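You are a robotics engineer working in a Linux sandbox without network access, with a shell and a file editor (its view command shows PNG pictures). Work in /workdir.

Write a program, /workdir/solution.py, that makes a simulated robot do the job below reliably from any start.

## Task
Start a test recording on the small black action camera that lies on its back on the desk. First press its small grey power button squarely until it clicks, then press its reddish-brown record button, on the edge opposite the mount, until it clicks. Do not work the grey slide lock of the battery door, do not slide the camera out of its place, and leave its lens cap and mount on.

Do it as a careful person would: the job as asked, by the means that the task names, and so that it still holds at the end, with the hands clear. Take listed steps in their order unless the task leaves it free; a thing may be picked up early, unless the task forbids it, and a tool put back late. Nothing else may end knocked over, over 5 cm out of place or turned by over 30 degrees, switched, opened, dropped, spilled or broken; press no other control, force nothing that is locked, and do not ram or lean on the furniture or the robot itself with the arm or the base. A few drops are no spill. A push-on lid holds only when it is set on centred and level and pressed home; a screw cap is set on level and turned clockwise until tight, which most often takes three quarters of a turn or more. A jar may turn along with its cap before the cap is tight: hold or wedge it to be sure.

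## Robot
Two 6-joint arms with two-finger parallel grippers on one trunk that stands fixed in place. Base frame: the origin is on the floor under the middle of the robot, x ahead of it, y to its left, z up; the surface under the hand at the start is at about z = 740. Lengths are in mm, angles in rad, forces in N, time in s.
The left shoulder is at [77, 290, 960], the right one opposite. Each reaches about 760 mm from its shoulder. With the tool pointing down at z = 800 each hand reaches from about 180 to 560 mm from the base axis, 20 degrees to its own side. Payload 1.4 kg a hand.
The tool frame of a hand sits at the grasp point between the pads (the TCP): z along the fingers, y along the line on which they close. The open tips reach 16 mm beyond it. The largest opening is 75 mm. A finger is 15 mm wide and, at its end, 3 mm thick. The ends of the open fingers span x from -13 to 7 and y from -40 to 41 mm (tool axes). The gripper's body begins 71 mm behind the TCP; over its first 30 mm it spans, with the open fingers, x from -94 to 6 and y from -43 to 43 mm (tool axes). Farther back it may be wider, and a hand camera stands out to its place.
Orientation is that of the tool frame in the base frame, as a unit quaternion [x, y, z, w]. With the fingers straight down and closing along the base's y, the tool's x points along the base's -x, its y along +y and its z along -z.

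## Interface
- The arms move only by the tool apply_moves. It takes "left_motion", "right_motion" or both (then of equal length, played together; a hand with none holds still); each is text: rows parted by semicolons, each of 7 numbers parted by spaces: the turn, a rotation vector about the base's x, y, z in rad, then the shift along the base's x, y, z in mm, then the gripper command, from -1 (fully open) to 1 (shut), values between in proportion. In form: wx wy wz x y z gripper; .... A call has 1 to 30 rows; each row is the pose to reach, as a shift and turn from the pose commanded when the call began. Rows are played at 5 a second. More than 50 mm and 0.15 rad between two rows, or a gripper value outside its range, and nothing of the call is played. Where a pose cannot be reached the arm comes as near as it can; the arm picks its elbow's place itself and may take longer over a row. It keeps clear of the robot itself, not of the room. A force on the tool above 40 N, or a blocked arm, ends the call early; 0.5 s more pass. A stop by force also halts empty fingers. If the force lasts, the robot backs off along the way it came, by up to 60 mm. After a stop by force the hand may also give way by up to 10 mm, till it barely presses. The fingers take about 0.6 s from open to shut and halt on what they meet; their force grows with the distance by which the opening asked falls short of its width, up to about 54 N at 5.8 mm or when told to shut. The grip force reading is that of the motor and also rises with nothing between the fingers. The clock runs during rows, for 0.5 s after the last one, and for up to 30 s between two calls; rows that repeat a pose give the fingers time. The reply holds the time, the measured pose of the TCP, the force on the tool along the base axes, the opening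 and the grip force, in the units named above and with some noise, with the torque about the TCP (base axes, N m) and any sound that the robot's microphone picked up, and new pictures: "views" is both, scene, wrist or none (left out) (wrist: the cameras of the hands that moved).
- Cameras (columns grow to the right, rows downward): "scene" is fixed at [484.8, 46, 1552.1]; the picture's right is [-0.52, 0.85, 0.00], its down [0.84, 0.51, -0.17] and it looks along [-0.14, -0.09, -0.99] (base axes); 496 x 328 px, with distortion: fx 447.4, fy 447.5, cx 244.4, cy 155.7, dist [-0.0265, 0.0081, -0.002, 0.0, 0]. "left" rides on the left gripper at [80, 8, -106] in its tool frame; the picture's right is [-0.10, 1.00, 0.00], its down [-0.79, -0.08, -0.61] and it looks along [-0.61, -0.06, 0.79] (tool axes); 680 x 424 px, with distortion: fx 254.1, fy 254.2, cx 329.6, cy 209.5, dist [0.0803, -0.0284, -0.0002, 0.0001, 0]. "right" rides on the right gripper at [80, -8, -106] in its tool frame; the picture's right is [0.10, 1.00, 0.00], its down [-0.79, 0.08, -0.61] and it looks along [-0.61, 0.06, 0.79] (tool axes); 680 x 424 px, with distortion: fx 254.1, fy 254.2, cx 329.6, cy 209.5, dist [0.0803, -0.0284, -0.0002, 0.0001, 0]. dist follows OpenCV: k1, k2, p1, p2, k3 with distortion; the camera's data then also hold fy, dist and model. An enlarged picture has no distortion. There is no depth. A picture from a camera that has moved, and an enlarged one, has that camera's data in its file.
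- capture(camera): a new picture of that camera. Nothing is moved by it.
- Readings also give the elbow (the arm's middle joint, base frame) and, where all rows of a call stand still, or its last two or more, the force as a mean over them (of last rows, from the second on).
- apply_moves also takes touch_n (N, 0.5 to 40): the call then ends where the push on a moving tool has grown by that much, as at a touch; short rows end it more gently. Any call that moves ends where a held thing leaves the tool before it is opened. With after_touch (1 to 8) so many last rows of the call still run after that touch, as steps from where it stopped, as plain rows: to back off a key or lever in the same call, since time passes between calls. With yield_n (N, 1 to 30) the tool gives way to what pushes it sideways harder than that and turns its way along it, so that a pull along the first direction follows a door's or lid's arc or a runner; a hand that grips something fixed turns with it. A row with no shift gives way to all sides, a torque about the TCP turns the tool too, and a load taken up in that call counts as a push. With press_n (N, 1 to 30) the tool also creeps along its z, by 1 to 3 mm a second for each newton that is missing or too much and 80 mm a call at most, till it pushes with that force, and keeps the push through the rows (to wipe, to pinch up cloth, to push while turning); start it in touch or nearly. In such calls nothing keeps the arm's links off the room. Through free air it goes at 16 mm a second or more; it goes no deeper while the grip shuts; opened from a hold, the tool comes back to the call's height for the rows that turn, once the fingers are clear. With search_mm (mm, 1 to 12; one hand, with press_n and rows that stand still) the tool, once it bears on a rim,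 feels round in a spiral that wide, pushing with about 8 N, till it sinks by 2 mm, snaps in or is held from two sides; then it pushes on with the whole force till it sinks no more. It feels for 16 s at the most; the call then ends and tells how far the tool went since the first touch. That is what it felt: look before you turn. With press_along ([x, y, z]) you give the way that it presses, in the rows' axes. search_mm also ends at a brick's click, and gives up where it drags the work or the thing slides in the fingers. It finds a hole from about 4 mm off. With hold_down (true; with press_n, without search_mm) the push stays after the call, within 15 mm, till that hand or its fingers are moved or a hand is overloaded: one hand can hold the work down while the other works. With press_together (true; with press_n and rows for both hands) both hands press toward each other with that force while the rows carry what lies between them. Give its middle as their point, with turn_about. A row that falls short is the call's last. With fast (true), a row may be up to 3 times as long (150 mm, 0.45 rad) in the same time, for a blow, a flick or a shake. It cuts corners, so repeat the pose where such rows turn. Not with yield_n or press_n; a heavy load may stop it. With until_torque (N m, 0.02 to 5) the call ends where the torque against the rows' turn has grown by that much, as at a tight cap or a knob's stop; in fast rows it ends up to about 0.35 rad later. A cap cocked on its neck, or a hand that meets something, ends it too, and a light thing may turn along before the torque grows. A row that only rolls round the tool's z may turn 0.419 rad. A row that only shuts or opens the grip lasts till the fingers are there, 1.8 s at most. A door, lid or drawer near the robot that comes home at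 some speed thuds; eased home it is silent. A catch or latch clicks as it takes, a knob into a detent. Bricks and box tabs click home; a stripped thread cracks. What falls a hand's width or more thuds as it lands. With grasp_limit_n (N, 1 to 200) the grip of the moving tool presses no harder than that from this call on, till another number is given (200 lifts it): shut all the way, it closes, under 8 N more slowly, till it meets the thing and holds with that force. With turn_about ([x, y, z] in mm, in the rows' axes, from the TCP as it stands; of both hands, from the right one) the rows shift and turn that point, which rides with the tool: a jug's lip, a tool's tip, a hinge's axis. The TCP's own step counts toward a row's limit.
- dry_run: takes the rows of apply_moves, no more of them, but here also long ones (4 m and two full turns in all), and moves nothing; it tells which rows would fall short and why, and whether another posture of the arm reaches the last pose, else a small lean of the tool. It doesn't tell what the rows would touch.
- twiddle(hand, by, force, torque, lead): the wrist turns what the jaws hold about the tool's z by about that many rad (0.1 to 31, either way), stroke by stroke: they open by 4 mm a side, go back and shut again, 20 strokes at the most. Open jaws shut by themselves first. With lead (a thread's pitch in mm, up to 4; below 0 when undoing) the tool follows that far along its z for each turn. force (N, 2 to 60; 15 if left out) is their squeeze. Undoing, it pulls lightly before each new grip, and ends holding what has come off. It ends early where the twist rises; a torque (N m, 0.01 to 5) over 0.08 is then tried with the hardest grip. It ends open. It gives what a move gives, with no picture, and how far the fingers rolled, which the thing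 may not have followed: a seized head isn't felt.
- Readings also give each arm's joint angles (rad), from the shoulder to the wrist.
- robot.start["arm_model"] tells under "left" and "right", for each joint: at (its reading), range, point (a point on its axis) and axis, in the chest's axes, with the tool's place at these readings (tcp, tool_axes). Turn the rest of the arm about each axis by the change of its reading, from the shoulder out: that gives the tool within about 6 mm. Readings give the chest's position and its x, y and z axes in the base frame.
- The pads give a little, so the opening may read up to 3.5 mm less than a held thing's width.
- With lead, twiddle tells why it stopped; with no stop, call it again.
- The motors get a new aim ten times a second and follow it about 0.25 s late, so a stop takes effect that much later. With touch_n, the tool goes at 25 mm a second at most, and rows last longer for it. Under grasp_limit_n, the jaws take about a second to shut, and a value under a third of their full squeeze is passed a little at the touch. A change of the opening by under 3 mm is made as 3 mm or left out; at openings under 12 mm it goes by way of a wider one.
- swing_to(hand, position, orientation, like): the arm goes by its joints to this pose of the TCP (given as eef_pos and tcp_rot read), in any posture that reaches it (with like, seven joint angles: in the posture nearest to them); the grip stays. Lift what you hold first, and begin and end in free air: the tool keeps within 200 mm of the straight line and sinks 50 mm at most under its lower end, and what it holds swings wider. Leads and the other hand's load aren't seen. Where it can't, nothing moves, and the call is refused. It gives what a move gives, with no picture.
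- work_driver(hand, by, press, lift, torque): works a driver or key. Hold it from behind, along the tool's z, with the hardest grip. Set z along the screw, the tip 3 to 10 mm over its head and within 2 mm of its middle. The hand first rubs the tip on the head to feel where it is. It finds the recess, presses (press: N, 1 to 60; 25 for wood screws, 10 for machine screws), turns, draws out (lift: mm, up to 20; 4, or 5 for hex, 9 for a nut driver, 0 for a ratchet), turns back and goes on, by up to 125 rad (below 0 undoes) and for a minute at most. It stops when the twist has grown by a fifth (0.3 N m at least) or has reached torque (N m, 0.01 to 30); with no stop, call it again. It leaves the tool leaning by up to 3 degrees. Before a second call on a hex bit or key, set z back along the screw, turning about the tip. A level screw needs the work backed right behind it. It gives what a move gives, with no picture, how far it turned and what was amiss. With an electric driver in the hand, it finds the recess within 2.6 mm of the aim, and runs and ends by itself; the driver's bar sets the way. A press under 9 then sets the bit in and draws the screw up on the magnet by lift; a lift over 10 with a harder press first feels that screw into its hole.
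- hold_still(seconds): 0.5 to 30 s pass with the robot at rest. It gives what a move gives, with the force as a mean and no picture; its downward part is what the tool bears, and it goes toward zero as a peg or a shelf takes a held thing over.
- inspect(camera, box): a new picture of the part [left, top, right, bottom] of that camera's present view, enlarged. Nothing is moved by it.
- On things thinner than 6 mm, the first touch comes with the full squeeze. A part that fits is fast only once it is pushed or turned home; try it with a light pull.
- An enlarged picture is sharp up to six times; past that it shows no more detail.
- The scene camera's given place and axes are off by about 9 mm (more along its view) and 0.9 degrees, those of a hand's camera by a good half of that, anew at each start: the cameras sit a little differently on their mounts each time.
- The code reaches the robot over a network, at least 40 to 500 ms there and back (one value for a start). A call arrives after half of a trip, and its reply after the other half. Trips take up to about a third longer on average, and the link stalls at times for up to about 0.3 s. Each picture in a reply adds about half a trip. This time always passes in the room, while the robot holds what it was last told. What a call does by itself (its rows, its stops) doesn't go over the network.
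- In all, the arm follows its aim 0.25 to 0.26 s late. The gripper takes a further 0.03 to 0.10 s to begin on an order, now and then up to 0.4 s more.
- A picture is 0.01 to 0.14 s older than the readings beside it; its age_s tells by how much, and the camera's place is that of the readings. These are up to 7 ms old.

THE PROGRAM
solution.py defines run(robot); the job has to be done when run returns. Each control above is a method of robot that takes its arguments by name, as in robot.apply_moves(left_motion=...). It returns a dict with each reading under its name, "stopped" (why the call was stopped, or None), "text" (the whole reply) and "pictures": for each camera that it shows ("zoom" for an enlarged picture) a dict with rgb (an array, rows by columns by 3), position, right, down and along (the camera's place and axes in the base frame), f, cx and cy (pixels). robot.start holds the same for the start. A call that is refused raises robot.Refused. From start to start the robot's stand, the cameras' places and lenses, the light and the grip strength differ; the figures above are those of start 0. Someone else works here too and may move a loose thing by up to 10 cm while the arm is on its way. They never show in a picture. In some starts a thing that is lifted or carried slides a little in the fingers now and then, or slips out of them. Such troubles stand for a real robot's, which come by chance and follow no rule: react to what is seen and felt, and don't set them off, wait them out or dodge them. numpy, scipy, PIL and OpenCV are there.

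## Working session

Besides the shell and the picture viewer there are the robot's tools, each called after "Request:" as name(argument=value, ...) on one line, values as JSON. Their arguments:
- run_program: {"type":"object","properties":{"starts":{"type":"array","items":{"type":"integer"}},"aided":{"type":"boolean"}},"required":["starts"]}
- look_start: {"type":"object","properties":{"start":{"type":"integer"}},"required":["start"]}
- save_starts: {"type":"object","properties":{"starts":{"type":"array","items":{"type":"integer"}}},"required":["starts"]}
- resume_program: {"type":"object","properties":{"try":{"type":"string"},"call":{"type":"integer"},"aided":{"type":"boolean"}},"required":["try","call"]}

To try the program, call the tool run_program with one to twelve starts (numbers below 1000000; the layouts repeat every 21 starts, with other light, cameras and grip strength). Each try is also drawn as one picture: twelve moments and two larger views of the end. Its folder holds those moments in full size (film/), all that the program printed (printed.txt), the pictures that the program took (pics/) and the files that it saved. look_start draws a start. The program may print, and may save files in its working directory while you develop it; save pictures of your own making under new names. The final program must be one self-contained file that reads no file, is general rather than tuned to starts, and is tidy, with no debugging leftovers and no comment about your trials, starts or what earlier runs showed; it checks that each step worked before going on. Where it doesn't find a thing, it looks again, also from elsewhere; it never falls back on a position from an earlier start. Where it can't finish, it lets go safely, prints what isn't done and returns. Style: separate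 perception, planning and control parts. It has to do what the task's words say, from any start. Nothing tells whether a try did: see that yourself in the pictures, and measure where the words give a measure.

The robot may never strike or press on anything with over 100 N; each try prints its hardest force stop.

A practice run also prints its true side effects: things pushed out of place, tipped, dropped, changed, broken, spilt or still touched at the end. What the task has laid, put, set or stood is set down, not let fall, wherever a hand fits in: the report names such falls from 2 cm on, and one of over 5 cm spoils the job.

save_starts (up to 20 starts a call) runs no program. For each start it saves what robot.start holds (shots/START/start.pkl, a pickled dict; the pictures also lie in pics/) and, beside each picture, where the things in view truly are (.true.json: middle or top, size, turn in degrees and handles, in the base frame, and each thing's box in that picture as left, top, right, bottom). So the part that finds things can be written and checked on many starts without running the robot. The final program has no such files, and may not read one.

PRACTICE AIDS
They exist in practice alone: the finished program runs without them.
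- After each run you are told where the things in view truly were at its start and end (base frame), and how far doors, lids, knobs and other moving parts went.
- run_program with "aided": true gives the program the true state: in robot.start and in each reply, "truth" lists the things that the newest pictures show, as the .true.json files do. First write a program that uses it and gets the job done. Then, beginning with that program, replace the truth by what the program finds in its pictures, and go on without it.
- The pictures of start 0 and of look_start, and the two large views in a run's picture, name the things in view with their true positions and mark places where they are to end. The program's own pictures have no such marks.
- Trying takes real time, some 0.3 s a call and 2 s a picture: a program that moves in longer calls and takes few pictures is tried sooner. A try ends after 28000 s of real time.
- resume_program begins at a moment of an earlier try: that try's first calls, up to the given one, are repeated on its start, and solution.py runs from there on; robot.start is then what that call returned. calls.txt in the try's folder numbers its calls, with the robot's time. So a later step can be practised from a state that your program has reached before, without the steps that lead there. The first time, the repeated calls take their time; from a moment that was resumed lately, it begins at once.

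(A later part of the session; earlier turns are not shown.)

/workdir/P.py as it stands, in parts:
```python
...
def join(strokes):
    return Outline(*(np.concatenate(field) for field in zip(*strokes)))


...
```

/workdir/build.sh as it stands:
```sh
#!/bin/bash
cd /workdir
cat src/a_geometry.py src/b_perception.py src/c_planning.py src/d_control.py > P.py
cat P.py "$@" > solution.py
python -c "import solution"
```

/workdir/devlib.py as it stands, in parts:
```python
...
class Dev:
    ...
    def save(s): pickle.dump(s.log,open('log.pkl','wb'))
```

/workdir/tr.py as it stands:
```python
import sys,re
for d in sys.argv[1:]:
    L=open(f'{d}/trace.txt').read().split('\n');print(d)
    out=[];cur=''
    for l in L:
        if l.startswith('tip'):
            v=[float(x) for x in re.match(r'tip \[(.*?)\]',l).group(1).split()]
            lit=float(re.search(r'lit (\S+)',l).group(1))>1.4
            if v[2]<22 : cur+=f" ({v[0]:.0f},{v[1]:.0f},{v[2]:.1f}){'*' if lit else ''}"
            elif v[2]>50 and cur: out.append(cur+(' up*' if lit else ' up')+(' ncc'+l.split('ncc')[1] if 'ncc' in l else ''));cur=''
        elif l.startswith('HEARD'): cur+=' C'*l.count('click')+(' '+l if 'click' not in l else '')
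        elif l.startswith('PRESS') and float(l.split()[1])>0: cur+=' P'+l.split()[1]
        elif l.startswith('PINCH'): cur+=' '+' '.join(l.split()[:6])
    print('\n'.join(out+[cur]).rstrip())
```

Request:
run_program(starts=[1049], aided=true)

```text
start 1049: the program ran to its end; ended at 85 s after 64 calls; force stops 0; side effects: none; picture: runs/028_start1049/film.png
truly, at the start (base frame, mm): black lens cap middle [533.0, 26.0, 771.0], turned -3.0 degrees; action camera middle [549.0, 34.0, 757.0], turned -3.0 degrees; black storage case zip middle [620.0, -245.0, 767.0], slid to 0.0 (shut 104.0, open 0.0); tilting camera mount middle [551.0, 66.0, 756.0], turned -3.0 degrees; fitted adhesive base middle [552.0, 88.0, 758.0], turned -6.0 degrees; mount buckle middle [553.0, 81.0, 757.0], turned to 0.0 degrees (shut 0.0, open 50.0); mount thumb screw middle [574.0, 68.0, 757.0], turned to 0.0 degrees (shut 0.0, open 180.0); housing buckle middle [695.0, -131.0, 757.0], turned to 0.0 degrees (shut 0.0, open -50.0); housing thumb screw middle [700.0, -105.0, 757.0], turned to 0.0 degrees (shut 0.0, open 180.0); black storage case middle [693.0, -284.0, 758.0], turned -80.0 degrees; contents leaflet middle [714.0, -227.0, 740.0], its own corners [[662.0, -189.0, 740.0], [661.0, -263.0, 740.0], [766.0, -264.0, 740.0], [767.0, -190.0, 741.0]], 100% lying open; grey lens cloth middle [728.0, -122.0, 741.0], its own corners [[678.0, -53.0, 741.0], [672.0, -186.0, 743.0], [777.0, -191.0, 742.0], [784.0, -57.0, 741.0]], 100% lying open; clear dive housing middle [732.0, -112.0, 764.0], turned -78.0 degrees; clear cloth sleeve middle [728.0, -117.0, 741.0]; housing latch middle [731.0, -69.0, 754.0], turned to -0.0 degrees (shut 0.0, open 80.0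); housing back door middle [740.0, -110.0, 743.0], turned to -0.0 degrees (shut 0.0, open 150.0)
truly, at the end (base frame, mm): camera power button middle [570.0, 43.0, 768.0], slid to -0.0 (shut 0.0, open 1.0); camera record button middle [565.0, 10.0, 752.0], slid to -0.0 (shut 0.0, open 1.0); black storage case zip middle [620.0, -245.0, 767.0], slid to 0.0 (shut 104.0, open 0.0); fitted adhesive base middle [550.0, 88.0, 758.0], turned -5.0 degrees; mount buckle middle [552.0, 82.0, 757.0], turned to 0.0 degrees (shut 0.0, open 50.0); parcel scale tare button middle [634.0, 365.0, 759.0], slid to -0.0 (shut 0.0, open 2.0); tilting camera mount middle [550.0, 67.0, 756.0], turned -2.0 degrees; black lens cap middle [533.0, 26.0, 771.0], turned -2.0 degrees; mount thumb screw middle [573.0, 69.0, 757.0], turned to 0.0 degrees (shut 0.0, open 180.0); action camera middle [549.0, 35.0, 757.0], turned -2.0 degrees; battery door slide lock middle [582.0, 42.0, 766.0], slid to 0.0 (shut 0.0, open 5.0); camera battery door middle [583.0, 33.0, 754.0], turned to 0.2 degrees (shut 0.0, open 90.0)
truly, parts that move: black storage case zip slides from 104 (shut) to 0 (open) mm: 0 at the start, 0 to 0 on the way, 0 at the end; mount buckle turns from 0 (shut) to 50 (open) degrees: 0 at the start, 0 to 0 on the way, 0 at the end; mount thumb screw turns from 0 (shut) to 180 (open) degrees: 0 at the start, 0 to 0 on the way, 0 at the end; housing buckle turns from 0 (shut) to -50 (open) degrees: 0 at the start, 0 to 0 on the way, 0 at the end; housing thumb screw turns from 0 (shut) to 180 (open) degrees: 0 at the start, 0 to 0 on the way, 0 at the end; housing latch turns from 0 (shut) to 80 (open) degrees: -0 at the start, -0 to -0 on the way, -0 at the end; housing back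 door turns from 0 (shut) to 150 (open) degrees: -0 at the start, -0 to -0 on the way, -0 at the end; parcel scale tare button slides from 0 (shut) to 2 (open) mm: -0 at the start, -0 to -0 on the way, -0 at the end
Done: the camera is on and recording.
```

```bash
cd /workdir && sed -n 44,62p runs/027_start1049/calls.txt; ls runs/027_start1049/pics | grep png | tr '\n' ' '; python tr.py runs/028*; cat runs/027_start1049/pics/061_zoom.json | head -40
```

```text
44 57.3 s apply_moves
45 57.5 s inspect
46 59.2 s apply_moves
47 59.5 s inspect
48 61.4 s apply_moves
49 61.6 s inspect
50 63.0 s apply_moves
51 63.3 s inspect
52 65.8 s apply_moves
53 68.0 s apply_moves
54 70.7 s apply_moves
55 71.0 s inspect
56 74.5 s apply_moves
57 74.8 s inspect
58 77.2 s apply_moves
59 77.5 s inspect
60 81.4 s apply_moves
61 85.3 s apply_moves
62 85.6 s inspect
000_left.png 000_right.png 000_scene.png 003_zoom.png 004_zoom.png 010_zoom.png 012_zoom.png 015_zoom.png 017_zoom.png 020_zoom.png 022_zoom.png 024_zoom.png 027_zoom.png 029_zoom.png 031_zoom.png 036_zoom.png 040_zoom.png 043_zoom.png 045_zoom.png 047_zoom.png 050_zoom.png 052_zoom.png 054_zoom.png 057_zoom.png 059_zoom.png 061_zoom.png 066_zoom.png 069_zoom.png 072_zoom.png 076_zoom.png 078_zoom.png 081_zoom.png 083_zoom.png 085_zoom.png 088_zoom.png 090_zoom.png 092_zoom.png 095_zoom.png 097_zoom.png 099_zoom.png 101_zoom.png 104_zoom.png 106_zoom.png 111_zoom.png 114_zoom.png 116_zoom.png runs/028_start1049
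 (-2,0,13.9) (1,0,9.2) (-1,0,2.9) C P5.5 up*
 (-1,0,20.7)* (1,-1,18.7)* (-0,0,14.5)* (1,-1,8.5)* (3,-2,7.1)* (1,-1,2.9)* (0,0,1.2)* (1,-0,-1.3)* C PINCH 5 w 46.0 f 6.3 up* ncc 0.09
{"position": [437.9, 37.2, 815.8], "right": [0.1008, 0.9903, 0.096], "down": [0.3205, -0.1237, 0.9391], "along": [0.9419, -0.064, -0.3298], "f": 632.2, "cx": 363.7, "cy": 266.1, "age_s": 0.107}
```

```bash
cd /workdir && cat > src/x_pinch.py <<'EOF'


def run(robot):
    def rows(grip, n=6, **k):
        r = robot.apply_moves(left_motion=";".join([f"0 0 0 0 0 0 {grip}"] * n), **k)
        print(k, r["time"], r.get("heard"), r["left_width"], r["left_finger_force"], r["left_eef_pos"], r["left_contact_force"])
    print(robot.start["left_width"], robot.start["left_eef_pos"], robot.start["left_contact_force"])
    def look():
        robot.inspect(camera="left", box=[200, 110, 430, 253])
    look()
    rows(1, grasp_limit_n=FORCE); look()
    rows(1 - 2 * 54 / 75, grasp_limit_n=200); look()
FORCE = 5
EOF
./build.sh src/x_pinch.py
```

```text
(no output)
```

Request:
resume_program(try="runs/027_start1049", call=51, aided=true)

```text
start 1049: the program ran to its end; ended at 69 s after 5 calls; force stops 0; side effects: none; picture: runs/029_start1049/film.png
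truly, at the start (base frame, mm): black lens cap middle [533.0, 26.0, 771.0], turned -3.0 degrees; action camera middle [549.0, 34.0, 757.0], turned -3.0 degrees; black storage case zip middle [620.0, -245.0, 767.0], slid to 0.0 (shut 104.0, open 0.0); tilting camera mount middle [551.0, 66.0, 756.0], turned -3.0 degrees; fitted adhesive base middle [552.0, 88.0, 758.0], turned -6.0 degrees; mount buckle middle [553.0, 81.0, 757.0], turned to 0.0 degrees (shut 0.0, open 50.0); mount thumb screw middle [574.0, 68.0, 757.0], turned to 0.0 degrees (shut 0.0, open 180.0); housing buckle middle [695.0, -131.0, 757.0], turned to 0.0 degrees (shut 0.0, open -50.0); housing thumb screw middle [700.0, -105.0, 757.0], turned to 0.0 degrees (shut 0.0, open 180.0); black storage case middle [693.0, -284.0, 758.0], turned -80.0 degrees; contents leaflet middle [714.0, -227.0, 740.0], its own corners [[662.0, -189.0, 740.0], [661.0, -263.0, 740.0], [766.0, -264.0, 740.0], [767.0, -190.0, 741.0]], 100% lying open; grey lens cloth middle [728.0, -122.0, 741.0], its own corners [[678.0, -53.0, 741.0], [672.0, -186.0, 743.0], [777.0, -191.0, 742.0], [784.0, -57.0, 741.0]], 100% lying open; clear dive housing middle [732.0, -112.0, 764.0], turned -78.0 degrees; clear cloth sleeve middle [728.0, -117.0, 741.0]; housing latch middle [731.0, -69.0, 754.0], turned to -0.0 degrees (shut 0.0, open 80.0); housing back door middle [740.0, -110.0, 743.0], turned to -0.0 degrees (shut 0.0, open 150.0)
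truly, at the end (base frame, mm): camera power button middle [570.0, 43.0, 768.0], slid to -0.0 (shut 0.0, open 1.0); battery door slide lock middle [583.0, 42.0, 766.0], slid to 0.0 (shut 0.0, open 5.0); action camera middle [549.0, 35.0, 757.0], turned -3.0 degrees; black lens cap middle [533.0, 27.0, 771.0], turned -3.0 degrees; tilting camera mount middle [550.0, 67.0, 756.0], turned -3.0 degrees; mount thumb screw middle [574.0, 69.0, 757.0], turned to 0.0 degrees (shut 0.0, open 180.0); mount buckle middle [553.0, 82.0, 757.0], turned to 0.0 degrees (shut 0.0, open 50.0); fitted adhesive base middle [551.0, 89.0, 758.0], turned -6.0 degrees; blue storage case zip middle [685.0, 107.0, 766.0], slid to 104.0 (shut 104.0, open 0.0); housing thumb screw middle [700.0, -105.0, 757.0], turned to 0.0 degrees (shut 0.0, open 180.0); housing latch middle [731.0, -69.0, 754.0], turned to -0.0 degrees (shut 0.0, open 80.0); housing buckle middle [695.0, -131.0, 757.0], turned to 0.0 degrees (shut 0.0, open -50.0); grey lens cloth middle [728.0, -122.0, 741.0], its own corners [[678.0, -53.0, 741.0], [672.0, -186.0, 743.0], [777.0, -191.0, 742.0], [784.0, -57.0, 741.0]], 100% lying open; clear cloth sleeve middle [728.0, -117.0, 741.0]; blue storage case middle [753.0, 154.0, 758.0], turned -94.0 degrees; clear dive housing middle [732.0, -112.0, 764.0], turned -78.0 degrees
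truly, parts that move: black storage case zip slides from 104 (shut) to 0 (open) mm: 0 at the start, 0 to 0 on the way, 0 at the end; mount buckle turns from 0 (shut) to 50 (open) degrees: 0 at the start, 0 to 0 on the way, 0 at the end; mount thumb screw turns from 0 (shut) to 180 (open) degrees: 0 at the start, 0 to 0 on the way, 0 at the end; housing buckle turns from 0 (shut) to -50 (open) degrees: 0 at the start, 0 to 0 on the way, 0 at the end; housing thumb screw turns from 0 (shut) to 180 (open) degrees: 0 at the start, 0 to 0 on the way, 0 at the end; housing latch turns from 0 (shut) to 80 (open) degrees: -0 at the start, -0 to -0 on the way, -0 at the end; housing back door turns from 0 (shut) to 150 (open) degrees: -0 at the start, -0 to -0 on the way, -0 at the end; parcel scale tare button slides from 0 (shut) to 2 (open) mm: -0 at the start, -0 to -0 on the way, -0 at the end
53.5 [562.6, 29.1, 770.1] [-5.7, 3.3, 0.6]
{'grasp_limit_n': 5} 66.1 click 46.5 6.8 [563.4, 28.8, 769.8] [2.0, -0.8, 1.3]
{'grasp_limit_n': 200} 68.8 None 54.5 0.0 [562.8, 29.6, 769.5] [-6.0, 4.5, 0.6]
```

```bash
cd /workdir && ls && ls runs | tail -8 && ls runs/029_start1049 runs/029_start1049/pics && cat runs/029_start1049/printed.txt && cat src/x_pinch.py
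```

```text
P.py
an1.py
an2.py
arm.py
build.sh
cr.py
devlib.py
disp.py
dv.py
final_candidate.py
fing.py
fitm.py
fits.pkl
fm.json
graze.py
grid.py
jt.py
kin.py
kp.py
kp2.py
last.py
m.json
main.py
mont.py
percep.py
pics
pl.py
rect0.py
replay.py
runs
shots
show.py
solution.py
src
start0
t1.py
t2.py
t3.py
t4.py
t5.py
tab.py
tr.py
027_start443
027_start544
027_start645
027_start746
027_start847
027_start948
028_start1049
029_start1049
runs/029_start1049:
calls.txt
film
film.png
pics
printed.txt
solution.py

runs/029_start1049/pics:
062_zoom.json
062_zoom.png
063_zoom.json
063_zoom.png
066_zoom.json
066_zoom.png
068_zoom.json
068_zoom.png
53.5 [562.6, 29.1, 770.1] [-5.7, 3.3, 0.6]
{'grasp_limit_n': 5} 66.1 click 46.5 6.8 [563.4, 28.8, 769.8] [2.0, -0.8, 1.3]
{'grasp_limit_n': 200} 68.8 None 54.5 0.0 [562.8, 29.6, 769.5] [-6.0, 4.5, 0.6]


def run(robot):
    def rows(grip, n=6, **k):
        r = robot.apply_moves(left_motion=";".join([f"0 0 0 0 0 0 {grip}"] * n), **k)
        print(k, r["time"], r.get("heard"), r["left_width"], r["left_finger_force"], r["left_eef_pos"], r["left_contact_force"])
    print(robot.start["left_width"], robot.start["left_eef_pos"], robot.start["left_contact_force"])
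    def look():
        robot.inspect(camera="left", box=[200, 110, 430, 253])
    look()
    rows(1, grasp_limit_n=FORCE); look()
    rows(1 - 2 * 54 / 75, grasp_limit_n=200); look()
FORCE = 5
```

```bash
cd /workdir && cat final_candidate.py
```

```text
"""Switch on an action camera that lies on its back, then start a recording.

The power button is pressed from above with the shut fingertips. The record button is
pinched against the opposite edge, so that the camera is not pushed along the desk.
Both the camera and the fingers are measured in the hand camera's pictures, which
makes the aim independent of the errors in the arm's readings.

Lengths are in mm, angles in rad, forces in N.
"""
from collections import namedtuple
from contextlib import suppress

import cv2
import numpy as np
from scipy.ndimage import map_coordinates
from scipy.spatial.transform import Rotation

# ---------------------------------------------------------------------------------------
# Geometry
# ---------------------------------------------------------------------------------------

X, Y, Z = np.eye(3)


def turn(vector):
    return Rotation.from_rotvec(vector).as_matrix()


def rotvec(matrix):
    return Rotation.from_matrix(matrix).as_rotvec()


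def unit(vector):
    return np.asarray(vector, float) / np.linalg.norm(vector)


def axes_from(z, x):
    """The rotation with this z axis whose x axis is nearest to x."""
    z = unit(z)
    x = unit(x - z * (x @ z))
    return np.column_stack([x, np.cross(z, x), z])


class Pose:
    """A frame with rotation R and origin t; called, it maps points out of the frame."""

    def __init__(self, R, t):
        self.R, self.t = np.asarray(R, float), np.asarray(t, float)

    def __call__(self, points):
        return points @ self.R.T + self.t

    def __matmul__(self, other):
        return Pose(self.R @ other.R, self(other.t))

    def inverse(self):
        return Pose(self.R.T, -self.t @ self.R)

    def moved(self, shift, spin=(0, 0, 0)):
        return Pose(turn(spin) @ self.R, self.t + shift)

    def way_to(self, other):
        """Shift and rotation vector that lead to the other pose."""
        return np.r_[other.t - self.t, rotvec(other.R @ self.R.T)]

    def is_near(self, other, distance, angle):
        way = self.way_to(other)
        return np.linalg.norm(way[:3]) < distance and np.linalg.norm(way[3:]) < angle


# ---------------------------------------------------------------------------------------
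# Shapes. The action camera's frame lies in the middle of its front face, with x toward
# the battery door, y toward the mount and z out of the face.
# ---------------------------------------------------------------------------------------

DESK_HEIGHT = 740.0
FACE_HEIGHT = DESK_HEIGHT + 26.0
REST_TILT = np.radians(4)                 # the mount props up its side of the camera

RoundedBox = namedtuple("RoundedBox", "x y half_x half_y corner top fillet")
BODY = RoundedBox(0.0, 0.0, 33.0, 23.0, 8.2, 0.0, 2.0)
LENS_CAP = RoundedBox(-15.57, -7.0, 17.55, 16.1, 7.84, 7.9, 0.67)
DISPLAY = np.array([[5.77, -17.2, 0.7], [29.27, -17.2, 0.7], [29.27, -1.82, 0.7], [5.77, -1.82, 0.7]])
POWER_BUTTON = np.array([21.0, 10.97, 1.9])
POWER_SYMBOL_RADII = (1.78, 2.49)
RECORD_FACE_Y = -25.0

# The gap between the mount's plate and its thumb screw's knob, where a finger fits in.
GAP_MIDDLE_X, GAP_HALF_WIDTH, GAP_TOP_DEPTH = 21.5, 6.2, 4.0

# A finger in tool axes, with y counted outward from its inner face.
FINGERTIP = np.array([6.0, 0.0, 16.0])    # the corner that faces the hand camera
FINGER_BACK = np.array([[5.67, 2.28, 14.45], [6.5, 6.67, -11.84], [7.8, 13.43, -29.58]])
FINGER_INSIDE = np.array([[4.96, -0.51, 18.06], [-6.85, -0.51, 18.06], [-22.3, -0.56, -0.58]])
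FULL_OPENING = 75.0
SPREAD = 1.036                            # of the fingers' blades, per mm of opening


# ---------------------------------------------------------------------------------------
# Perception
# ---------------------------------------------------------------------------------------

Outline = namedtuple("Outline", "points tangents bright slack part")
Sighting = namedtuple("Sighting", "pose score parts")
PARTS = DISPLAY_PART, SYMBOL_PART, OUTER_RIM_PART, INNER_RIM_PART, CAP_PART = range(5)


class View:
    """A picture with its pinhole camera, placed in the base frame."""

    def __init__(self, picture):
        self.pose = Pose(np.column_stack([picture[k] for k in ("right", "down", "along")]), picture["position"])
        self.eye = self.pose.t
        self.f, self.centre = picture["f"], np.array([picture["cx"], picture["cy"]])
        self.size = np.array(picture["rgb"].shape[1::-1])
        self.grey = np.sqrt(picture["rgb"].astype(np.float32).mean(axis=2) + 4)
        self.clear = np.pad(np.ones(self.size[::-1] - 4, np.uint8), 2)

    def project(self, points):
        local = (points - self.eye) @ self.pose.R
        return self.centre + self.f * local[..., :2] / np.maximum(local[..., 2:], 1)

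    def shows(self, pixels):
        cells = np.clip(np.round(pixels), 0, self.size - 1).astype(int)
        return self.clear[cells[..., 1], cells[..., 0]] > 0

    def ignore(self, points):
        """Leave out the part of the picture that these points span."""
        hull = cv2.convexHull(np.round(self.project(points)).astype(np.int32))
        cv2.fillConvexPoly(self.clear, hull, 0)
        cv2.polylines(self.clear, [hull], True, 0, 9)

    def scale(self, point):
        """Pixels per mm at this point."""
        return self.f / max((point - self.eye) @ self.pose.R[:, 2], 1)

    def box_around(self, point, radius):
        """The box to enlarge in order to see this far around the point."""
        half = min(self.scale(point) * radius / self.size[0], 0.5) * self.size
        middle = np.clip(self.project(point), half, self.size - half)
        return [int(v) for v in np.r_[middle - half, middle + half]]

    def blurred(self, sigma):
        return cv2.GaussianBlur(self.grey, (0, 0), sigma)


def stroke(points, tangents, bright, slack, part):
    """Edge points, their tangents, the way to the brighter side and the allowed error."""
    shape = np.shape(points)
    return Outline(points, np.broadcast_to(tangents, shape), np.broadcast_to(bright, shape),
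                   np.full(shape[0], slack), np.full(shape[0], part))


def straight(start, end, count, bright, slack, part=0):
    return stroke(np.linspace(start, end, count + 2)[1:-1], unit(end - start), bright, slack, part)


def join(strokes):
    return Outline(*(np.concatenate(field) for field in zip(*strokes)))


def select(outline, keep):
    return Outline(*(field[keep] for field in outline))


def perimeter(box, count_x, count_y):
    """Points and outward normals around the top of a rounded box."""
    inner = np.array([box.half_x, box.half_y, 0]) - [box.corner, box.corner, 0]
    points, normals = [], []
    for k, signs in enumerate([(1, 1, 0), (-1, 1, 0), (-1, -1, 0), (1, -1, 0)]):
        pivot = np.array([box.x, box.y, box.top]) + inner * signs
        count = (count_x, count_y)[k % 2]
        around = [(k + (i + 0.5) / 4, 0) for i in range(4)]
        along = [(k + 1, (i + 0.5) / count * 2 * inner[k % 2]) for i in range(count)]
        for quarter, run in around + along:
            cos, sin = np.cos(quarter * np.pi / 2), np.sin(quarter * np.pi / 2)
            normals.append([cos, sin, 0])
            points.append(pivot + [box.corner * cos - run * sin, box.corner * sin + run * cos, 0])
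    return np.array(points), np.array(normals)


BODY_EDGE, CAP_EDGE = perimeter(BODY, 18, 10), perimeter(LENS_CAP, 6, 6)


def on_fillet(box, points, normals, angle):
    """Where the rounded edge of the box has turned by this angle from its top."""
    angle = np.reshape(angle, (-1, 1))
    return points + box.fillet * ((np.sin(angle) - 1) * normals + (np.cos(angle) - 1) * Z)


def behind_cap(points, eye):
    hidden = np.zeros(len(points), bool)
    straight_half = np.array([LENS_CAP.half_x, LENS_CAP.half_y]) + 0.7 - LENS_CAP.corner
    for height in (3.0, LENS_CAP.top - 1):
        crossing = points + (eye - points) * (height - points[:, 2:]) / (eye[2] - points[:, 2:])
        beyond = np.abs(crossing[:, :2] - [LENS_CAP.x, LENS_CAP.y]) - straight_half
        hidden |= np.linalg.norm(np.maximum(beyond, 0), axis=1) < LENS_CAP.corner
    return hidden


def camera_outline(eye):
    """The edges of the action camera that are seen from this point of its own frame."""
    strokes = [straight(a, b, (16, 11)[k % 2], unit(np.cross(b - a, Z)), 0.1, DISPLAY_PART)
               for k, (a, b) in enumerate(zip(DISPLAY, np.roll(DISPLAY, -1, axis=0)))]
    angles = np.radians(np.linspace(-45, 225, 10))
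    out = np.column_stack([np.cos(angles), np.sin(angles), 0 * angles])
    for radius, side in zip(POWER_SYMBOL_RADII, (1, -1)):
        strokes.append(stroke(POWER_BUTTON + radius * out, np.cross(Z, out), side * out, 0.1, SYMBOL_PART))

    beside_lock = (BODY_EDGE[0][:, 0] > 28) & (np.abs(BODY_EDGE[0][:, 1] - 9.5) < 4.5)
    points, out = (field[~beside_lock] for field in BODY_EDGE)
    facing = np.arctan2(((eye - points) * out).sum(axis=1), eye[2])
    shine_ends = np.minimum(np.pi / 2 + facing, 0.94 - 0.04 * facing)
    uphill = np.sin(shine_ends)[:, None] * Z - np.cos(shine_ends)[:, None] * out
    strokes.append(stroke(on_fillet(BODY, points, out, shine_ends), np.cross(Z, out), uphill, 0.25, OUTER_RIM_PART))
    strokes.append(stroke(on_fillet(BODY, points, out, -0.03), np.cross(Z, out), out, 0.5, INNER_RIM_PART))
    face = join(strokes)

    points, out = CAP_EDGE
    facing = np.arctan2(((eye - points) * out).sum(axis=1), eye[2] - LENS_CAP.top)
    cap = stroke(on_fillet(LENS_CAP, points, out, np.pi / 2 + facing), np.cross(Z, out), out, 0.25, CAP_PART)
    return join([select(face, ~behind_cap(face.points, eye)), select(cap, facing < 0)])


def finger_outline(opening):
    """The edges of both fingers as the hand camera sees them, in tool axes."""
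    strokes = []
    for side in (-1, 1):
        tip, back, inside = ((shape + Y * SPREAD * opening / 2) * [1, side, 1]
                             for shape in (FINGERTIP + np.outer([0.1, 1.3], Y), FINGER_BACK, FINGER_INSIDE))
        strokes += [straight(*tip, 3, Z, 0.08), straight(*back[:2], 14, Y, 0.08), straight(*back[1:], 7, Y, 0.08)]
        if opening > FULL_OPENING / 2:
            strokes += [straight(*inside[:2], 6, Y, 0.08), straight(*inside[1:], 8, Y, 0.08)]
    return join(strokes)


def finger_hulls(opening):
    corners = np.vstack([FINGERTIP, FINGER_BACK, FINGER_BACK * [1, 0, 1], FINGER_INSIDE])
    return [(corners + Y * SPREAD * opening / 2) * [1, side, 1] for side in (-1, 1)]


def draw(project, pose, outline):
    """The outline under a projection: its points and their normals toward the bright side."""
    pixels = project(pose(outline.points))
    along = project(pose(outline.points + 0.1 * outline.tangents)) - pixels
    bright = project(pose(outline.points + 0.1 * outline.bright)) - pixels
    normals = along[:, ::-1] * [-1, 1] / (np.linalg.norm(along, axis=1, keepdims=True) + 1e-9)
    return pixels, normals * np.sign((bright * normals).sum(axis=1, keepdims=True))


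def find_edges(image, pixels, normals, reach, either_way):
    """Offset and strength of the best edge along each normal."""
    steps = np.arange(-np.ceil(reach) - 1, np.ceil(reach) + 1.1, 0.5)
    line = pixels[:, None] + steps[None, :, None] * normals[:, None]
    across = (normals[:, ::-1] * [-1, 1])[:, None]
    profile = np.mean([map_coordinates(image, (line + k * across).T[::-1], order=1, mode="nearest").T
                       for k in (-1.5, 0, 1.5)], axis=0)
    slope = profile[:, 2:] - profile[:, :-2]
    if either_way:
        slope = np.abs(slope)
    steps, before, here, after = steps[2:-2], slope[:, :-2], slope[:, 1:-1], slope[:, 2:]
    strength = np.maximum(here, 0) * (here >= before) * (here >= after)
    best = np.arange(len(pixels)), np.argmax(np.sqrt(strength) * np.exp(-0.5 * (steps / reach) ** 2), axis=1)
    bend = np.minimum(before - 2 * here + after, -1e-6)
    return steps[best[1]] + 0.25 * np.clip(((before - after) / bend)[best], -1, 1), strength[best]


Misses = namedtuple("Misses", "distance jacobian sigma found part")


def edge_misses(view, image, pose, outline, reach, floor, either_way=False):
    """How far the outline lies from the edges in the image, and how a motion changes that."""
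    pixels, normals = draw(view.project, pose, outline)
    shown = view.shows(pixels)
    points, scale = pose(outline.points), view.scale(pose.t)
    distance, strength = find_edges(image, pixels, normals, max(reach * scale, 2), either_way)
    by_shift = np.column_stack([((view.project(points + 1e-3 * axis) - pixels) * normals).sum(axis=1) / 1e-3
                                for axis in (X, Y, Z)])
    jacobian = np.hstack([by_shift, np.cross(points - pose.t, by_shift)])
    sigma = np.hypot(np.hypot(outline.slack, reach / 8) * scale, 0.3)
    return Misses(distance[shown], jacobian[shown], sigma[shown], strength[shown] > floor, outline.part[shown])


def robust_motion(misses, to_prior, prior_sigma):
    """The small motion that best explains the misses, and which edges agree with it."""
    distance, jacobian, sigma = misses.distance, misses.jacobian, misses.sigma
    prior, motion = 1 / np.square(prior_sigma), np.zeros(6)
    for width in (6, 3, 2, 2, 2):
        weight = misses.found / sigma ** 2 / (1 + ((distance - jacobian @ motion) / sigma / width) ** 2) ** 2
        motion = np.linalg.solve(jacobian.T @ (weight[:, None] * jacobian) + np.diag(prior),
                                 jacobian.T @ (weight * distance) + prior * to_prior)
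    return motion, misses.found & (np.abs(distance - jacobian @ motion) < 1.5 * sigma)


def fit_camera(view, guess, leeway=(60, 60, 12, 0.05, 0.05, 0.2)):
    """Pull the action camera's outline from a near guess onto the picture's edges."""
    scale = view.scale(guess.t)
    image, floor, pose = view.blurred(max(0.6, 0.15 * scale)), 0.35 / max(2, 0.6 * scale), guess
    for reach in (3, 2.5, 2, 1.5, 1, 0.8, 0.6, 0.6):
        misses = edge_misses(view, image, pose, camera_outline(pose.inverse()(view.eye)), reach, floor)
        motion, agree = robust_motion(misses, pose.way_to(guess), leeway)
        pose = pose.moved(motion[:3], motion[3:])
    parts = [agree[misses.part == part].sum() / max((misses.part == part).sum(), 5) for part in PARTS]
    return Sighting(pose, agree.sum() / max(len(agree), 100), parts)


def lying_poses(view, place, yaws, heights=(0,), tilts=(0,)):
    """Ways in which the camera may lie on the line of sight through this place."""
    sight = view.eye - place
    axis = unit(np.cross(Z, sight) + 1e-6 * X)
    return [Pose(turn(axis * tilt) @ turn(Z * yaw) @ turn(X * REST_TILT), place + height * sight / sight[2])
            for yaw in yaws for height in heights for tilt in tilts]


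def match_poses(view, place, radius, poses):
    """Slide each pose over a top view around the place; gives the best matches first."""
    density, margin, sectors = 1.2, 72, 16
    grid = np.arange(-int(radius * density) - margin, int(radius * density) + margin + 1) / density
    pixels = view.project(place + np.dstack(np.meshgrid(grid, grid, 0))).astype(np.float32)
< truncated lines 320-612 >
...tures of the desk; None if it is not seen."""
        for place in search_places():
            if any(self.faces(place + 80 * way) for way in (X, -X, Y, -Y)):
                score, guess = likely_poses(self.look_at(place, 230), place, 110, 1)[0]
                seen = score > 0.3 and camera_around(self.look_at(guess.t, 100), guess.t, 30)
                if seen:
                    return seen.pose
        return None


class Arm:
    def __init__(self, link, hand):
        start = link.robot.start
        self.link, self.hand = link, hand
        chest = Pose(np.transpose(start["chest axes"]), start["chest position"])
        self.model = Kinematics(start["arm_model"][hand], chest)
        self.eye = Eye(link, hand, lambda: self.pose)
        self.aim, self.aim_known = self.pose, True      # rows count from the commanded pose
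        self.opening = FULL_OPENING
        self.finger_offset = None                       # the tool as seen, in the tool's frame as read

    def read(self, name):
        return np.array(self.link.readings[f"{self.hand}_{name}"])

    @property
    def pose(self):
        return Pose(Rotation.from_quat(self.read("tcp_rot")).as_matrix(), self.read("eef_pos"))

    @property
    def fingers(self):
        return self.pose @ self.finger_offset

    def jacobians(self):
        """Of the tool's pose, and of the fingertip's place."""
        of_tool = self.model.forward(self.read("joint angles")[self.model.free])[1]
        return of_tool, of_tool[:3] + np.cross(of_tool[3:].T, self.pose.R @ FINGERTIP).T

    def go(self, *waypoints, stride=30, rest=1, **options):
        """Command the tool along straight lines through the waypoints."""
        poses = [self.aim]
        for waypoint in waypoints:
            begin, way = poses[-1], poses[-1].way_to(waypoint)
            count = int(max(np.linalg.norm(way[:3]) / stride, np.linalg.norm(way[3:]) / 0.13)) + 1
            poses += [begin.moved(way[:3] * k / count, way[3:] * k / count) for k in range(1, count + 1)]
        poses = poses[1:] + poses[-1:] * rest
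        grip = 1 - 2 * self.opening / FULL_OPENING
        for first in range(0, len(poses), 30):
            part = poses[first:first + 30]
            rows = [np.r_[np.roll(self.aim.way_to(pose), 3), grip] for pose in part]
            text = ";".join(" ".join(f"{value:.5f}" for value in row) for row in rows)
            reply = self.link.call("apply_moves", **{self.hand + "_motion": text}, **options)
            if reply["stopped"] or "out of reach" in reply["text"] or "short by" in reply["text"]:
                self.aim, self.aim_known = self.pose, False
                raise Setback(f"the {self.hand} arm did not arrive: {reply['stopped'] or 'out of reach'}")
            self.aim = part[-1]

    def set_opening(self, opening, force=200):
        self.opening = opening
        self.go(self.aim, rest=5, grasp_limit_n=force)

    def park(self):
        """Go to the parking pose. If the commanded pose is in doubt, command that one outright."""
        parking = parking_pose(self.hand)
        if not self.aim.is_near(parking, 0.1, 0.001):
            with suppress(Setback):
                self.go(parking)
        if not (self.aim_known and self.pose.is_near(parking, 20, 0.06)):
            reply = self.link.call("swing_to", hand=self.hand, position=parking.t.tolist(),
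                                   orientation=Rotation.from_matrix(parking.R).as_quat().tolist(),
                                   like=self.link.robot.start[f"{self.hand}_joint angles"])
            self.aim, self.aim_known = (self.pose, False) if reply["stopped"] else (parking, True)

    def reach(self, target, stride):
        """Move straight to the target: take up each joint's lag first, and keep ahead by it."""
        jacobian, pose = self.jacobians()[0], self.pose
        lead = jacobian @ np.clip(np.linalg.solve(jacobian, pose.way_to(target)), -JOINT_LAG, JOINT_LAG)
        self.go(pose.moved(lead[:3], lead[3:]), target.moved(lead[:3], lead[3:]), stride=stride)

    def lead_by(self, angles, stride):
        """Put each joint's aim this far ahead of where the joint stands."""
        way = self.jacobians()[0] @ angles
        self.go(self.pose.moved(way[:3], way[3:]), stride=stride)

    def joint_steps(self, shift):
        steps = np.zeros(6)
        steps[SMOOTH_JOINTS] = np.linalg.solve(self.jacobians()[1][:, SMOOTH_JOINTS], shift)
        return steps

    def creep(self, shift):
        """Shift the fingertip by a few mm. A joint that sticks is led farther each time."""
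        (of_tool, of_tip), steps = self.jacobians(), self.joint_steps(shift)
        lead, way = np.linalg.solve(of_tool, self.pose.way_to(self.aim)), np.sign(steps)
        needed = np.abs(steps) * np.linalg.norm(of_tip, axis=0) > 0.25
        moving = way * np.maximum(np.abs(steps) + JOINT_LAG, way * lead + np.minimum(np.abs(steps), 0.003))
        self.lead_by(np.where(needed, moving, np.clip(lead, -JOINT_LAG / 3, JOINT_LAG / 3)), stride=3)

    def press(self, gap, force):
        """Cross the gap and bear on what the fingertip meets, with this force vector.

        The force is put on at once: a button that is pressed timidly bounces and switches twice.
        """
        steps, load = self.joint_steps(gap), self.jacobians()[1].T @ force / JOINT_STIFFNESS
        self.lead_by(steps + np.sign(steps) * JOINT_LAG + load, stride=45)

    def let_up(self):
        """Leave a button briskly, so that it springs back cleanly."""
        self.press(gap=25 * Z, force=np.zeros(3))

    def measure_fingers(self):
        shots = []
        for opening in (FULL_OPENING, 0):
            self.set_opening(opening)
            shots.append((self.eye.look_at(self.pose(5 * Z), 62), opening))
        seen = fit_fingers(shots, self.eye.mount.inverse())
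        if seen.score > 0.7:
            self.finger_offset = self.eye.mount @ seen.pose
        return self.finger_offset is not None

    def look_past_fingers(self, point, radius):
        view = self.eye.look_at(point, radius)
        for hull in finger_hulls(self.read("width")):
            view.ignore(self.fingers(hull))
        return view


class Job:
    def __init__(self, robot):
        self.link = Link(robot)
        self.arms = {hand: Arm(self.link, hand) for hand in SIDES}
        self.scene = Eye(self.link, "scene")
        self.arm = self.goal = None       # of the button that is being worked
        self.camera = self.view = None    # the action camera's pose, and the view that showed it
        self.power_tried = self.record_tried = False
        self.standby = None               # the display of the camera when on, but not recording

    def use(self, arm):
        """Only one arm is over the desk at a time."""
        if self.arm not in (None, arm):
            self.arm.park()
        self.arm = arm

    def search(self):
        """Find the action camera from above the scene, else through each hand's camera."""
        for arm in self.arms.values():
            arm.park()
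        self.camera = self.scene.scan()
        for hand, arm in self.arms.items():
            for lookout in lookout_poses(hand):
                if self.camera is not None:
                    return
                self.use(arm)
                arm.go(lookout)
                self.camera = arm.eye.scan()
        if self.camera is None:
            raise Setback("the camera is not to be seen")

    def take_aim(self, goals, opening):
        """Hover over the goal with the camera in view, following it if it has been moved."""
        for _ in range(4):
            if self.camera is None:
                self.search()
            expected, self.camera = self.camera, None
            models = {hand: arm.model for hand, arm in self.arms.items()}
            plan = choose_plan(goals, expected, models, self.arm and self.arm.hand)
            if plan is None:
                raise Setback("the camera is out of reach")
            self.use(self.arms[plan.hand])
            self.goal = plan.goal
            self.arm.go(expected @ self.goal.moved(Z * HOVER))
            self.know_fingers()
            if self.arm.opening != opening:
                self.arm.set_opening(opening)
            view = self.arm.look_past_fingers(expected.t, 140)
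            seen = camera_around(view, expected.t, 120)
            if seen:
                self.camera = seen.pose
                way = expected.way_to(seen.pose)
                if np.linalg.norm(way[:2]) < 40 and abs(way[5]) < 0.25:
                    return self.reach(HOVER - 15)
        raise Setback("the hand finds the camera in no steady place")

    def know_fingers(self):
        """Measure the fingers once, before another background if they do not stand out."""
        spot = self.arm.aim
        for shift in (0 * Z, -60 * X + 20 * Z, -120 * X + 40 * Z):
            if self.arm.finger_offset is not None:
                break
            self.arm.go(spot.moved(shift))
            if self.arm.measure_fingers():
                self.arm.go(spot)
        if self.arm.finger_offset is None:
            raise Setback("the fingers are not to be made out")

    def track(self):
        """Look at the camera again, which is to be about where it last was."""
        self.view = self.arm.look_past_fingers(self.camera.t, 65)
        seen = camera_still_at(self.view, self.camera)
        if seen is None:
            raise Setback("the camera is no longer where it was")
        self.camera = seen.pose

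    def offset(self):
        """From its goal to the fingertip, in the camera's frame."""
        return (self.camera.inverse() @ self.arm.fingers)(FINGERTIP) - self.goal(FINGERTIP)

    def reach(self, height):
        """Go to this height over the goal, and look again."""
        self.arm.reach(self.camera @ self.goal.moved(Z * height) @ self.arm.finger_offset.inverse(), stride=10)
        self.track()

    def lower(self, height, tolerance, lowest):
        """Creep down to this height over the goal, and to within the tolerance of its x and y.

        The shoulder is never asked to reverse, so each sideways step also sinks a little.
        """
        for _ in range(14):
            offset = self.offset()
            aside, above = offset[:2], offset[2] - height
            if above < 1.2 and np.all(np.abs(aside) < tolerance):
                return
            if offset[2] < lowest or np.any(np.abs(aside) > 1.5 * np.array(tolerance) + 0.4 * (offset[2] - lowest)):
                break
            drop = max(min(above, max(5, 0.5 * above)), 0.5 * np.linalg.norm(aside))
            self.arm.creep(self.camera.R @ -np.r_[aside, drop])
            self.track()
        raise Setback("the fingers did not get to their place")

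    def display(self):
        return display_image(self.view, self.camera)

    def press_power(self):
        """Press the power button from just above it, harder each time until it clicks."""
        self.reach(42)
        self.reach(28)
        self.link.clicked = False
        self.lower(3, (2.8, 2.2), lowest=0.5)
        self.power_tried, was_lit = True, is_lit(self.display())
        for force in PRESS_FORCES:
            if self.link.clicked or is_lit(self.display()) != was_lit:
                break
            offset, normal = self.offset(), self.camera.R[:, 2]
            if np.linalg.norm(offset[:2]) > 5 or offset[2] < -3.5:
                raise Setback("the fingertip has left the power button")
            self.arm.press(-max(offset[2], 0.5) * normal, -force * normal)
            if not self.link.clicked:
                self.track()
        self.arm.let_up()
        self.reach(HOVER - 15)

    def pinch_record(self):
        """Straddle the camera and squeeze the record button, harder each time until it clicks."""
        self.reach(PINCH_DEPTH + 40)
        self.reach(PINCH_DEPTH + 28)
        self.lower(PINCH_DEPTH + 4, (2.5, 1.3), lowest=PINCH_DEPTH - 1)
        self.record_tried = True
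        self.lower(0, (3.5, 3), lowest=-4)
        self.link.clicked = False
        for force in PINCH_FORCES:
            self.arm.set_opening(0, force)
            if self.link.clicked:
                break
        self.arm.set_opening(PINCH_OPENING)
        self.reach(HOVER - 15)

    def switch_on(self):
        """The power button also switches off, so a second try presses only if the display is dark."""
        if self.standby is not None:
            return
        self.take_aim(power_goals, 0)
        if not (self.power_tried and is_lit(self.display())):
            self.press_power()
        if not is_lit(self.display()):
            raise Setback("the display stays dark")
        self.standby = self.display()

    def shows_recording(self):
        """Whether the display, seen from over the power button again, has left its standby text."""
        self.take_aim(power_goals, self.arm.opening)
        if not is_lit(self.display()):
            self.standby = None
            raise Setback("the display has gone dark")
        if same_text(self.display(), self.standby):
            self.standby = self.display()     # its battery figure keeps falling
            return False
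        return True

    def start_recording(self):
        """The record button also stops a recording, so a second try begins with a look."""
        if self.record_tried and self.shows_recording():
            return
        self.take_aim(record_goals, PINCH_OPENING)
        self.pinch_record()
        if not self.shows_recording():
            raise Setback("the display still shows standby")

    def withdraw(self):
        """Let go, rise clear of the camera and park."""
        arm = self.arm
        if arm is None:
            return
        if arm.opening == 0 and arm.read("width") > 10:
            arm.set_opening(PINCH_OPENING)
        rise = FACE_HEIGHT + HOVER - arm.pose.t[2]
        if rise > 0:
            arm.reach(arm.pose.moved(Z * rise), stride=25)
        arm.park()

    def persist(self, attempts, *steps):
        """Take the steps, from the first again after each setback; tells whether they worked."""
        for _ in range(attempts):
            try:
                for step in steps:
                    step()
                return True
            except (Setback, self.link.robot.Refused) as setback:
                print("Setback:", setback)
        return False


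def run(robot):
    job = Job(robot)
    try:
        recording = job.persist(ATTEMPTS, job.withdraw, job.switch_on, job.start_recording)
    finally:
        clear = job.persist(3, job.withdraw)
    if recording:
        print("Done: the camera is on and recording.")
    elif job.standby is not None:
        print("Not done: the camera was switched on, but no recording was seen to start.")
    else:
        print("Not done: the camera was not seen to be on, and no recording was started.")
    if not clear:
        print("Not done: the arm could not be parked.")
```

```bash
cd /workdir && python - <<'E'
from PIL import Image
ims=[Image.open(f'runs/029_start1049/pics/{n}_zoom.png').convert('RGB') for n in ('062','063','066','068')]
w,h=ims[0].size
o=Image.new('RGB',(2*w,2*h))
for i,m in enumerate(ims): o.paste(m.resize((w,h)),((i%2)*w,(i//2)*h))
o.save('pics/q.png')
E
cat runs/029_start1049/calls.txt | tail -25 | cut -c1-220; echo; sed -n 44,75p runs/027_start1049/calls.txt | cut -c1-220; cat runs/027_start1049/printed.txt
```

```text
32 44.5 s apply_moves
33 44.7 s inspect
34 47.4 s apply_moves
35 47.6 s inspect
36 49.3 s apply_moves
37 49.6 s inspect
38 51.3 s apply_moves
39 51.6 s inspect
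40 53.5 s apply_moves
41 53.8 s inspect
42 55.5 s apply_moves
43 55.8 s inspect
44 57.3 s apply_moves
45 57.5 s inspect
46 59.2 s apply_moves
47 59.5 s inspect
48 61.4 s apply_moves
49 61.6 s inspect
50 63.0 s apply_moves
51 63.3 s inspect
52 63.6 s inspect
53 66.1 s apply_moves
54 66.5 s inspect
55 68.8 s apply_moves
56 69.0 s inspect

44 57.3 s apply_moves
45 57.5 s inspect
46 59.2 s apply_moves
47 59.5 s inspect
48 61.4 s apply_moves
49 61.6 s inspect
50 63.0 s apply_moves
51 63.3 s inspect
52 65.8 s apply_moves
53 68.0 s apply_moves
54 70.7 s apply_moves
55 71.0 s inspect
56 74.5 s apply_moves
57 74.8 s inspect
58 77.2 s apply_moves
59 77.5 s inspect
60 81.4 s apply_moves
61 85.3 s apply_moves
62 85.6 s inspect
63 88.4 s apply_moves
64 88.7 s inspect
65 92.2 s apply_moves
66 92.5 s inspect
67 94.9 s apply_moves
68 95.2 s inspect
69 96.9 s apply_moves
70 97.2 s inspect
71 98.9 s apply_moves
72 99.2 s inspect
73 101.0 s apply_moves
74 101.3 s inspect
75 102.8 s apply_moves
Setback: the display still shows standby
Done: the camera is on and recording.
```

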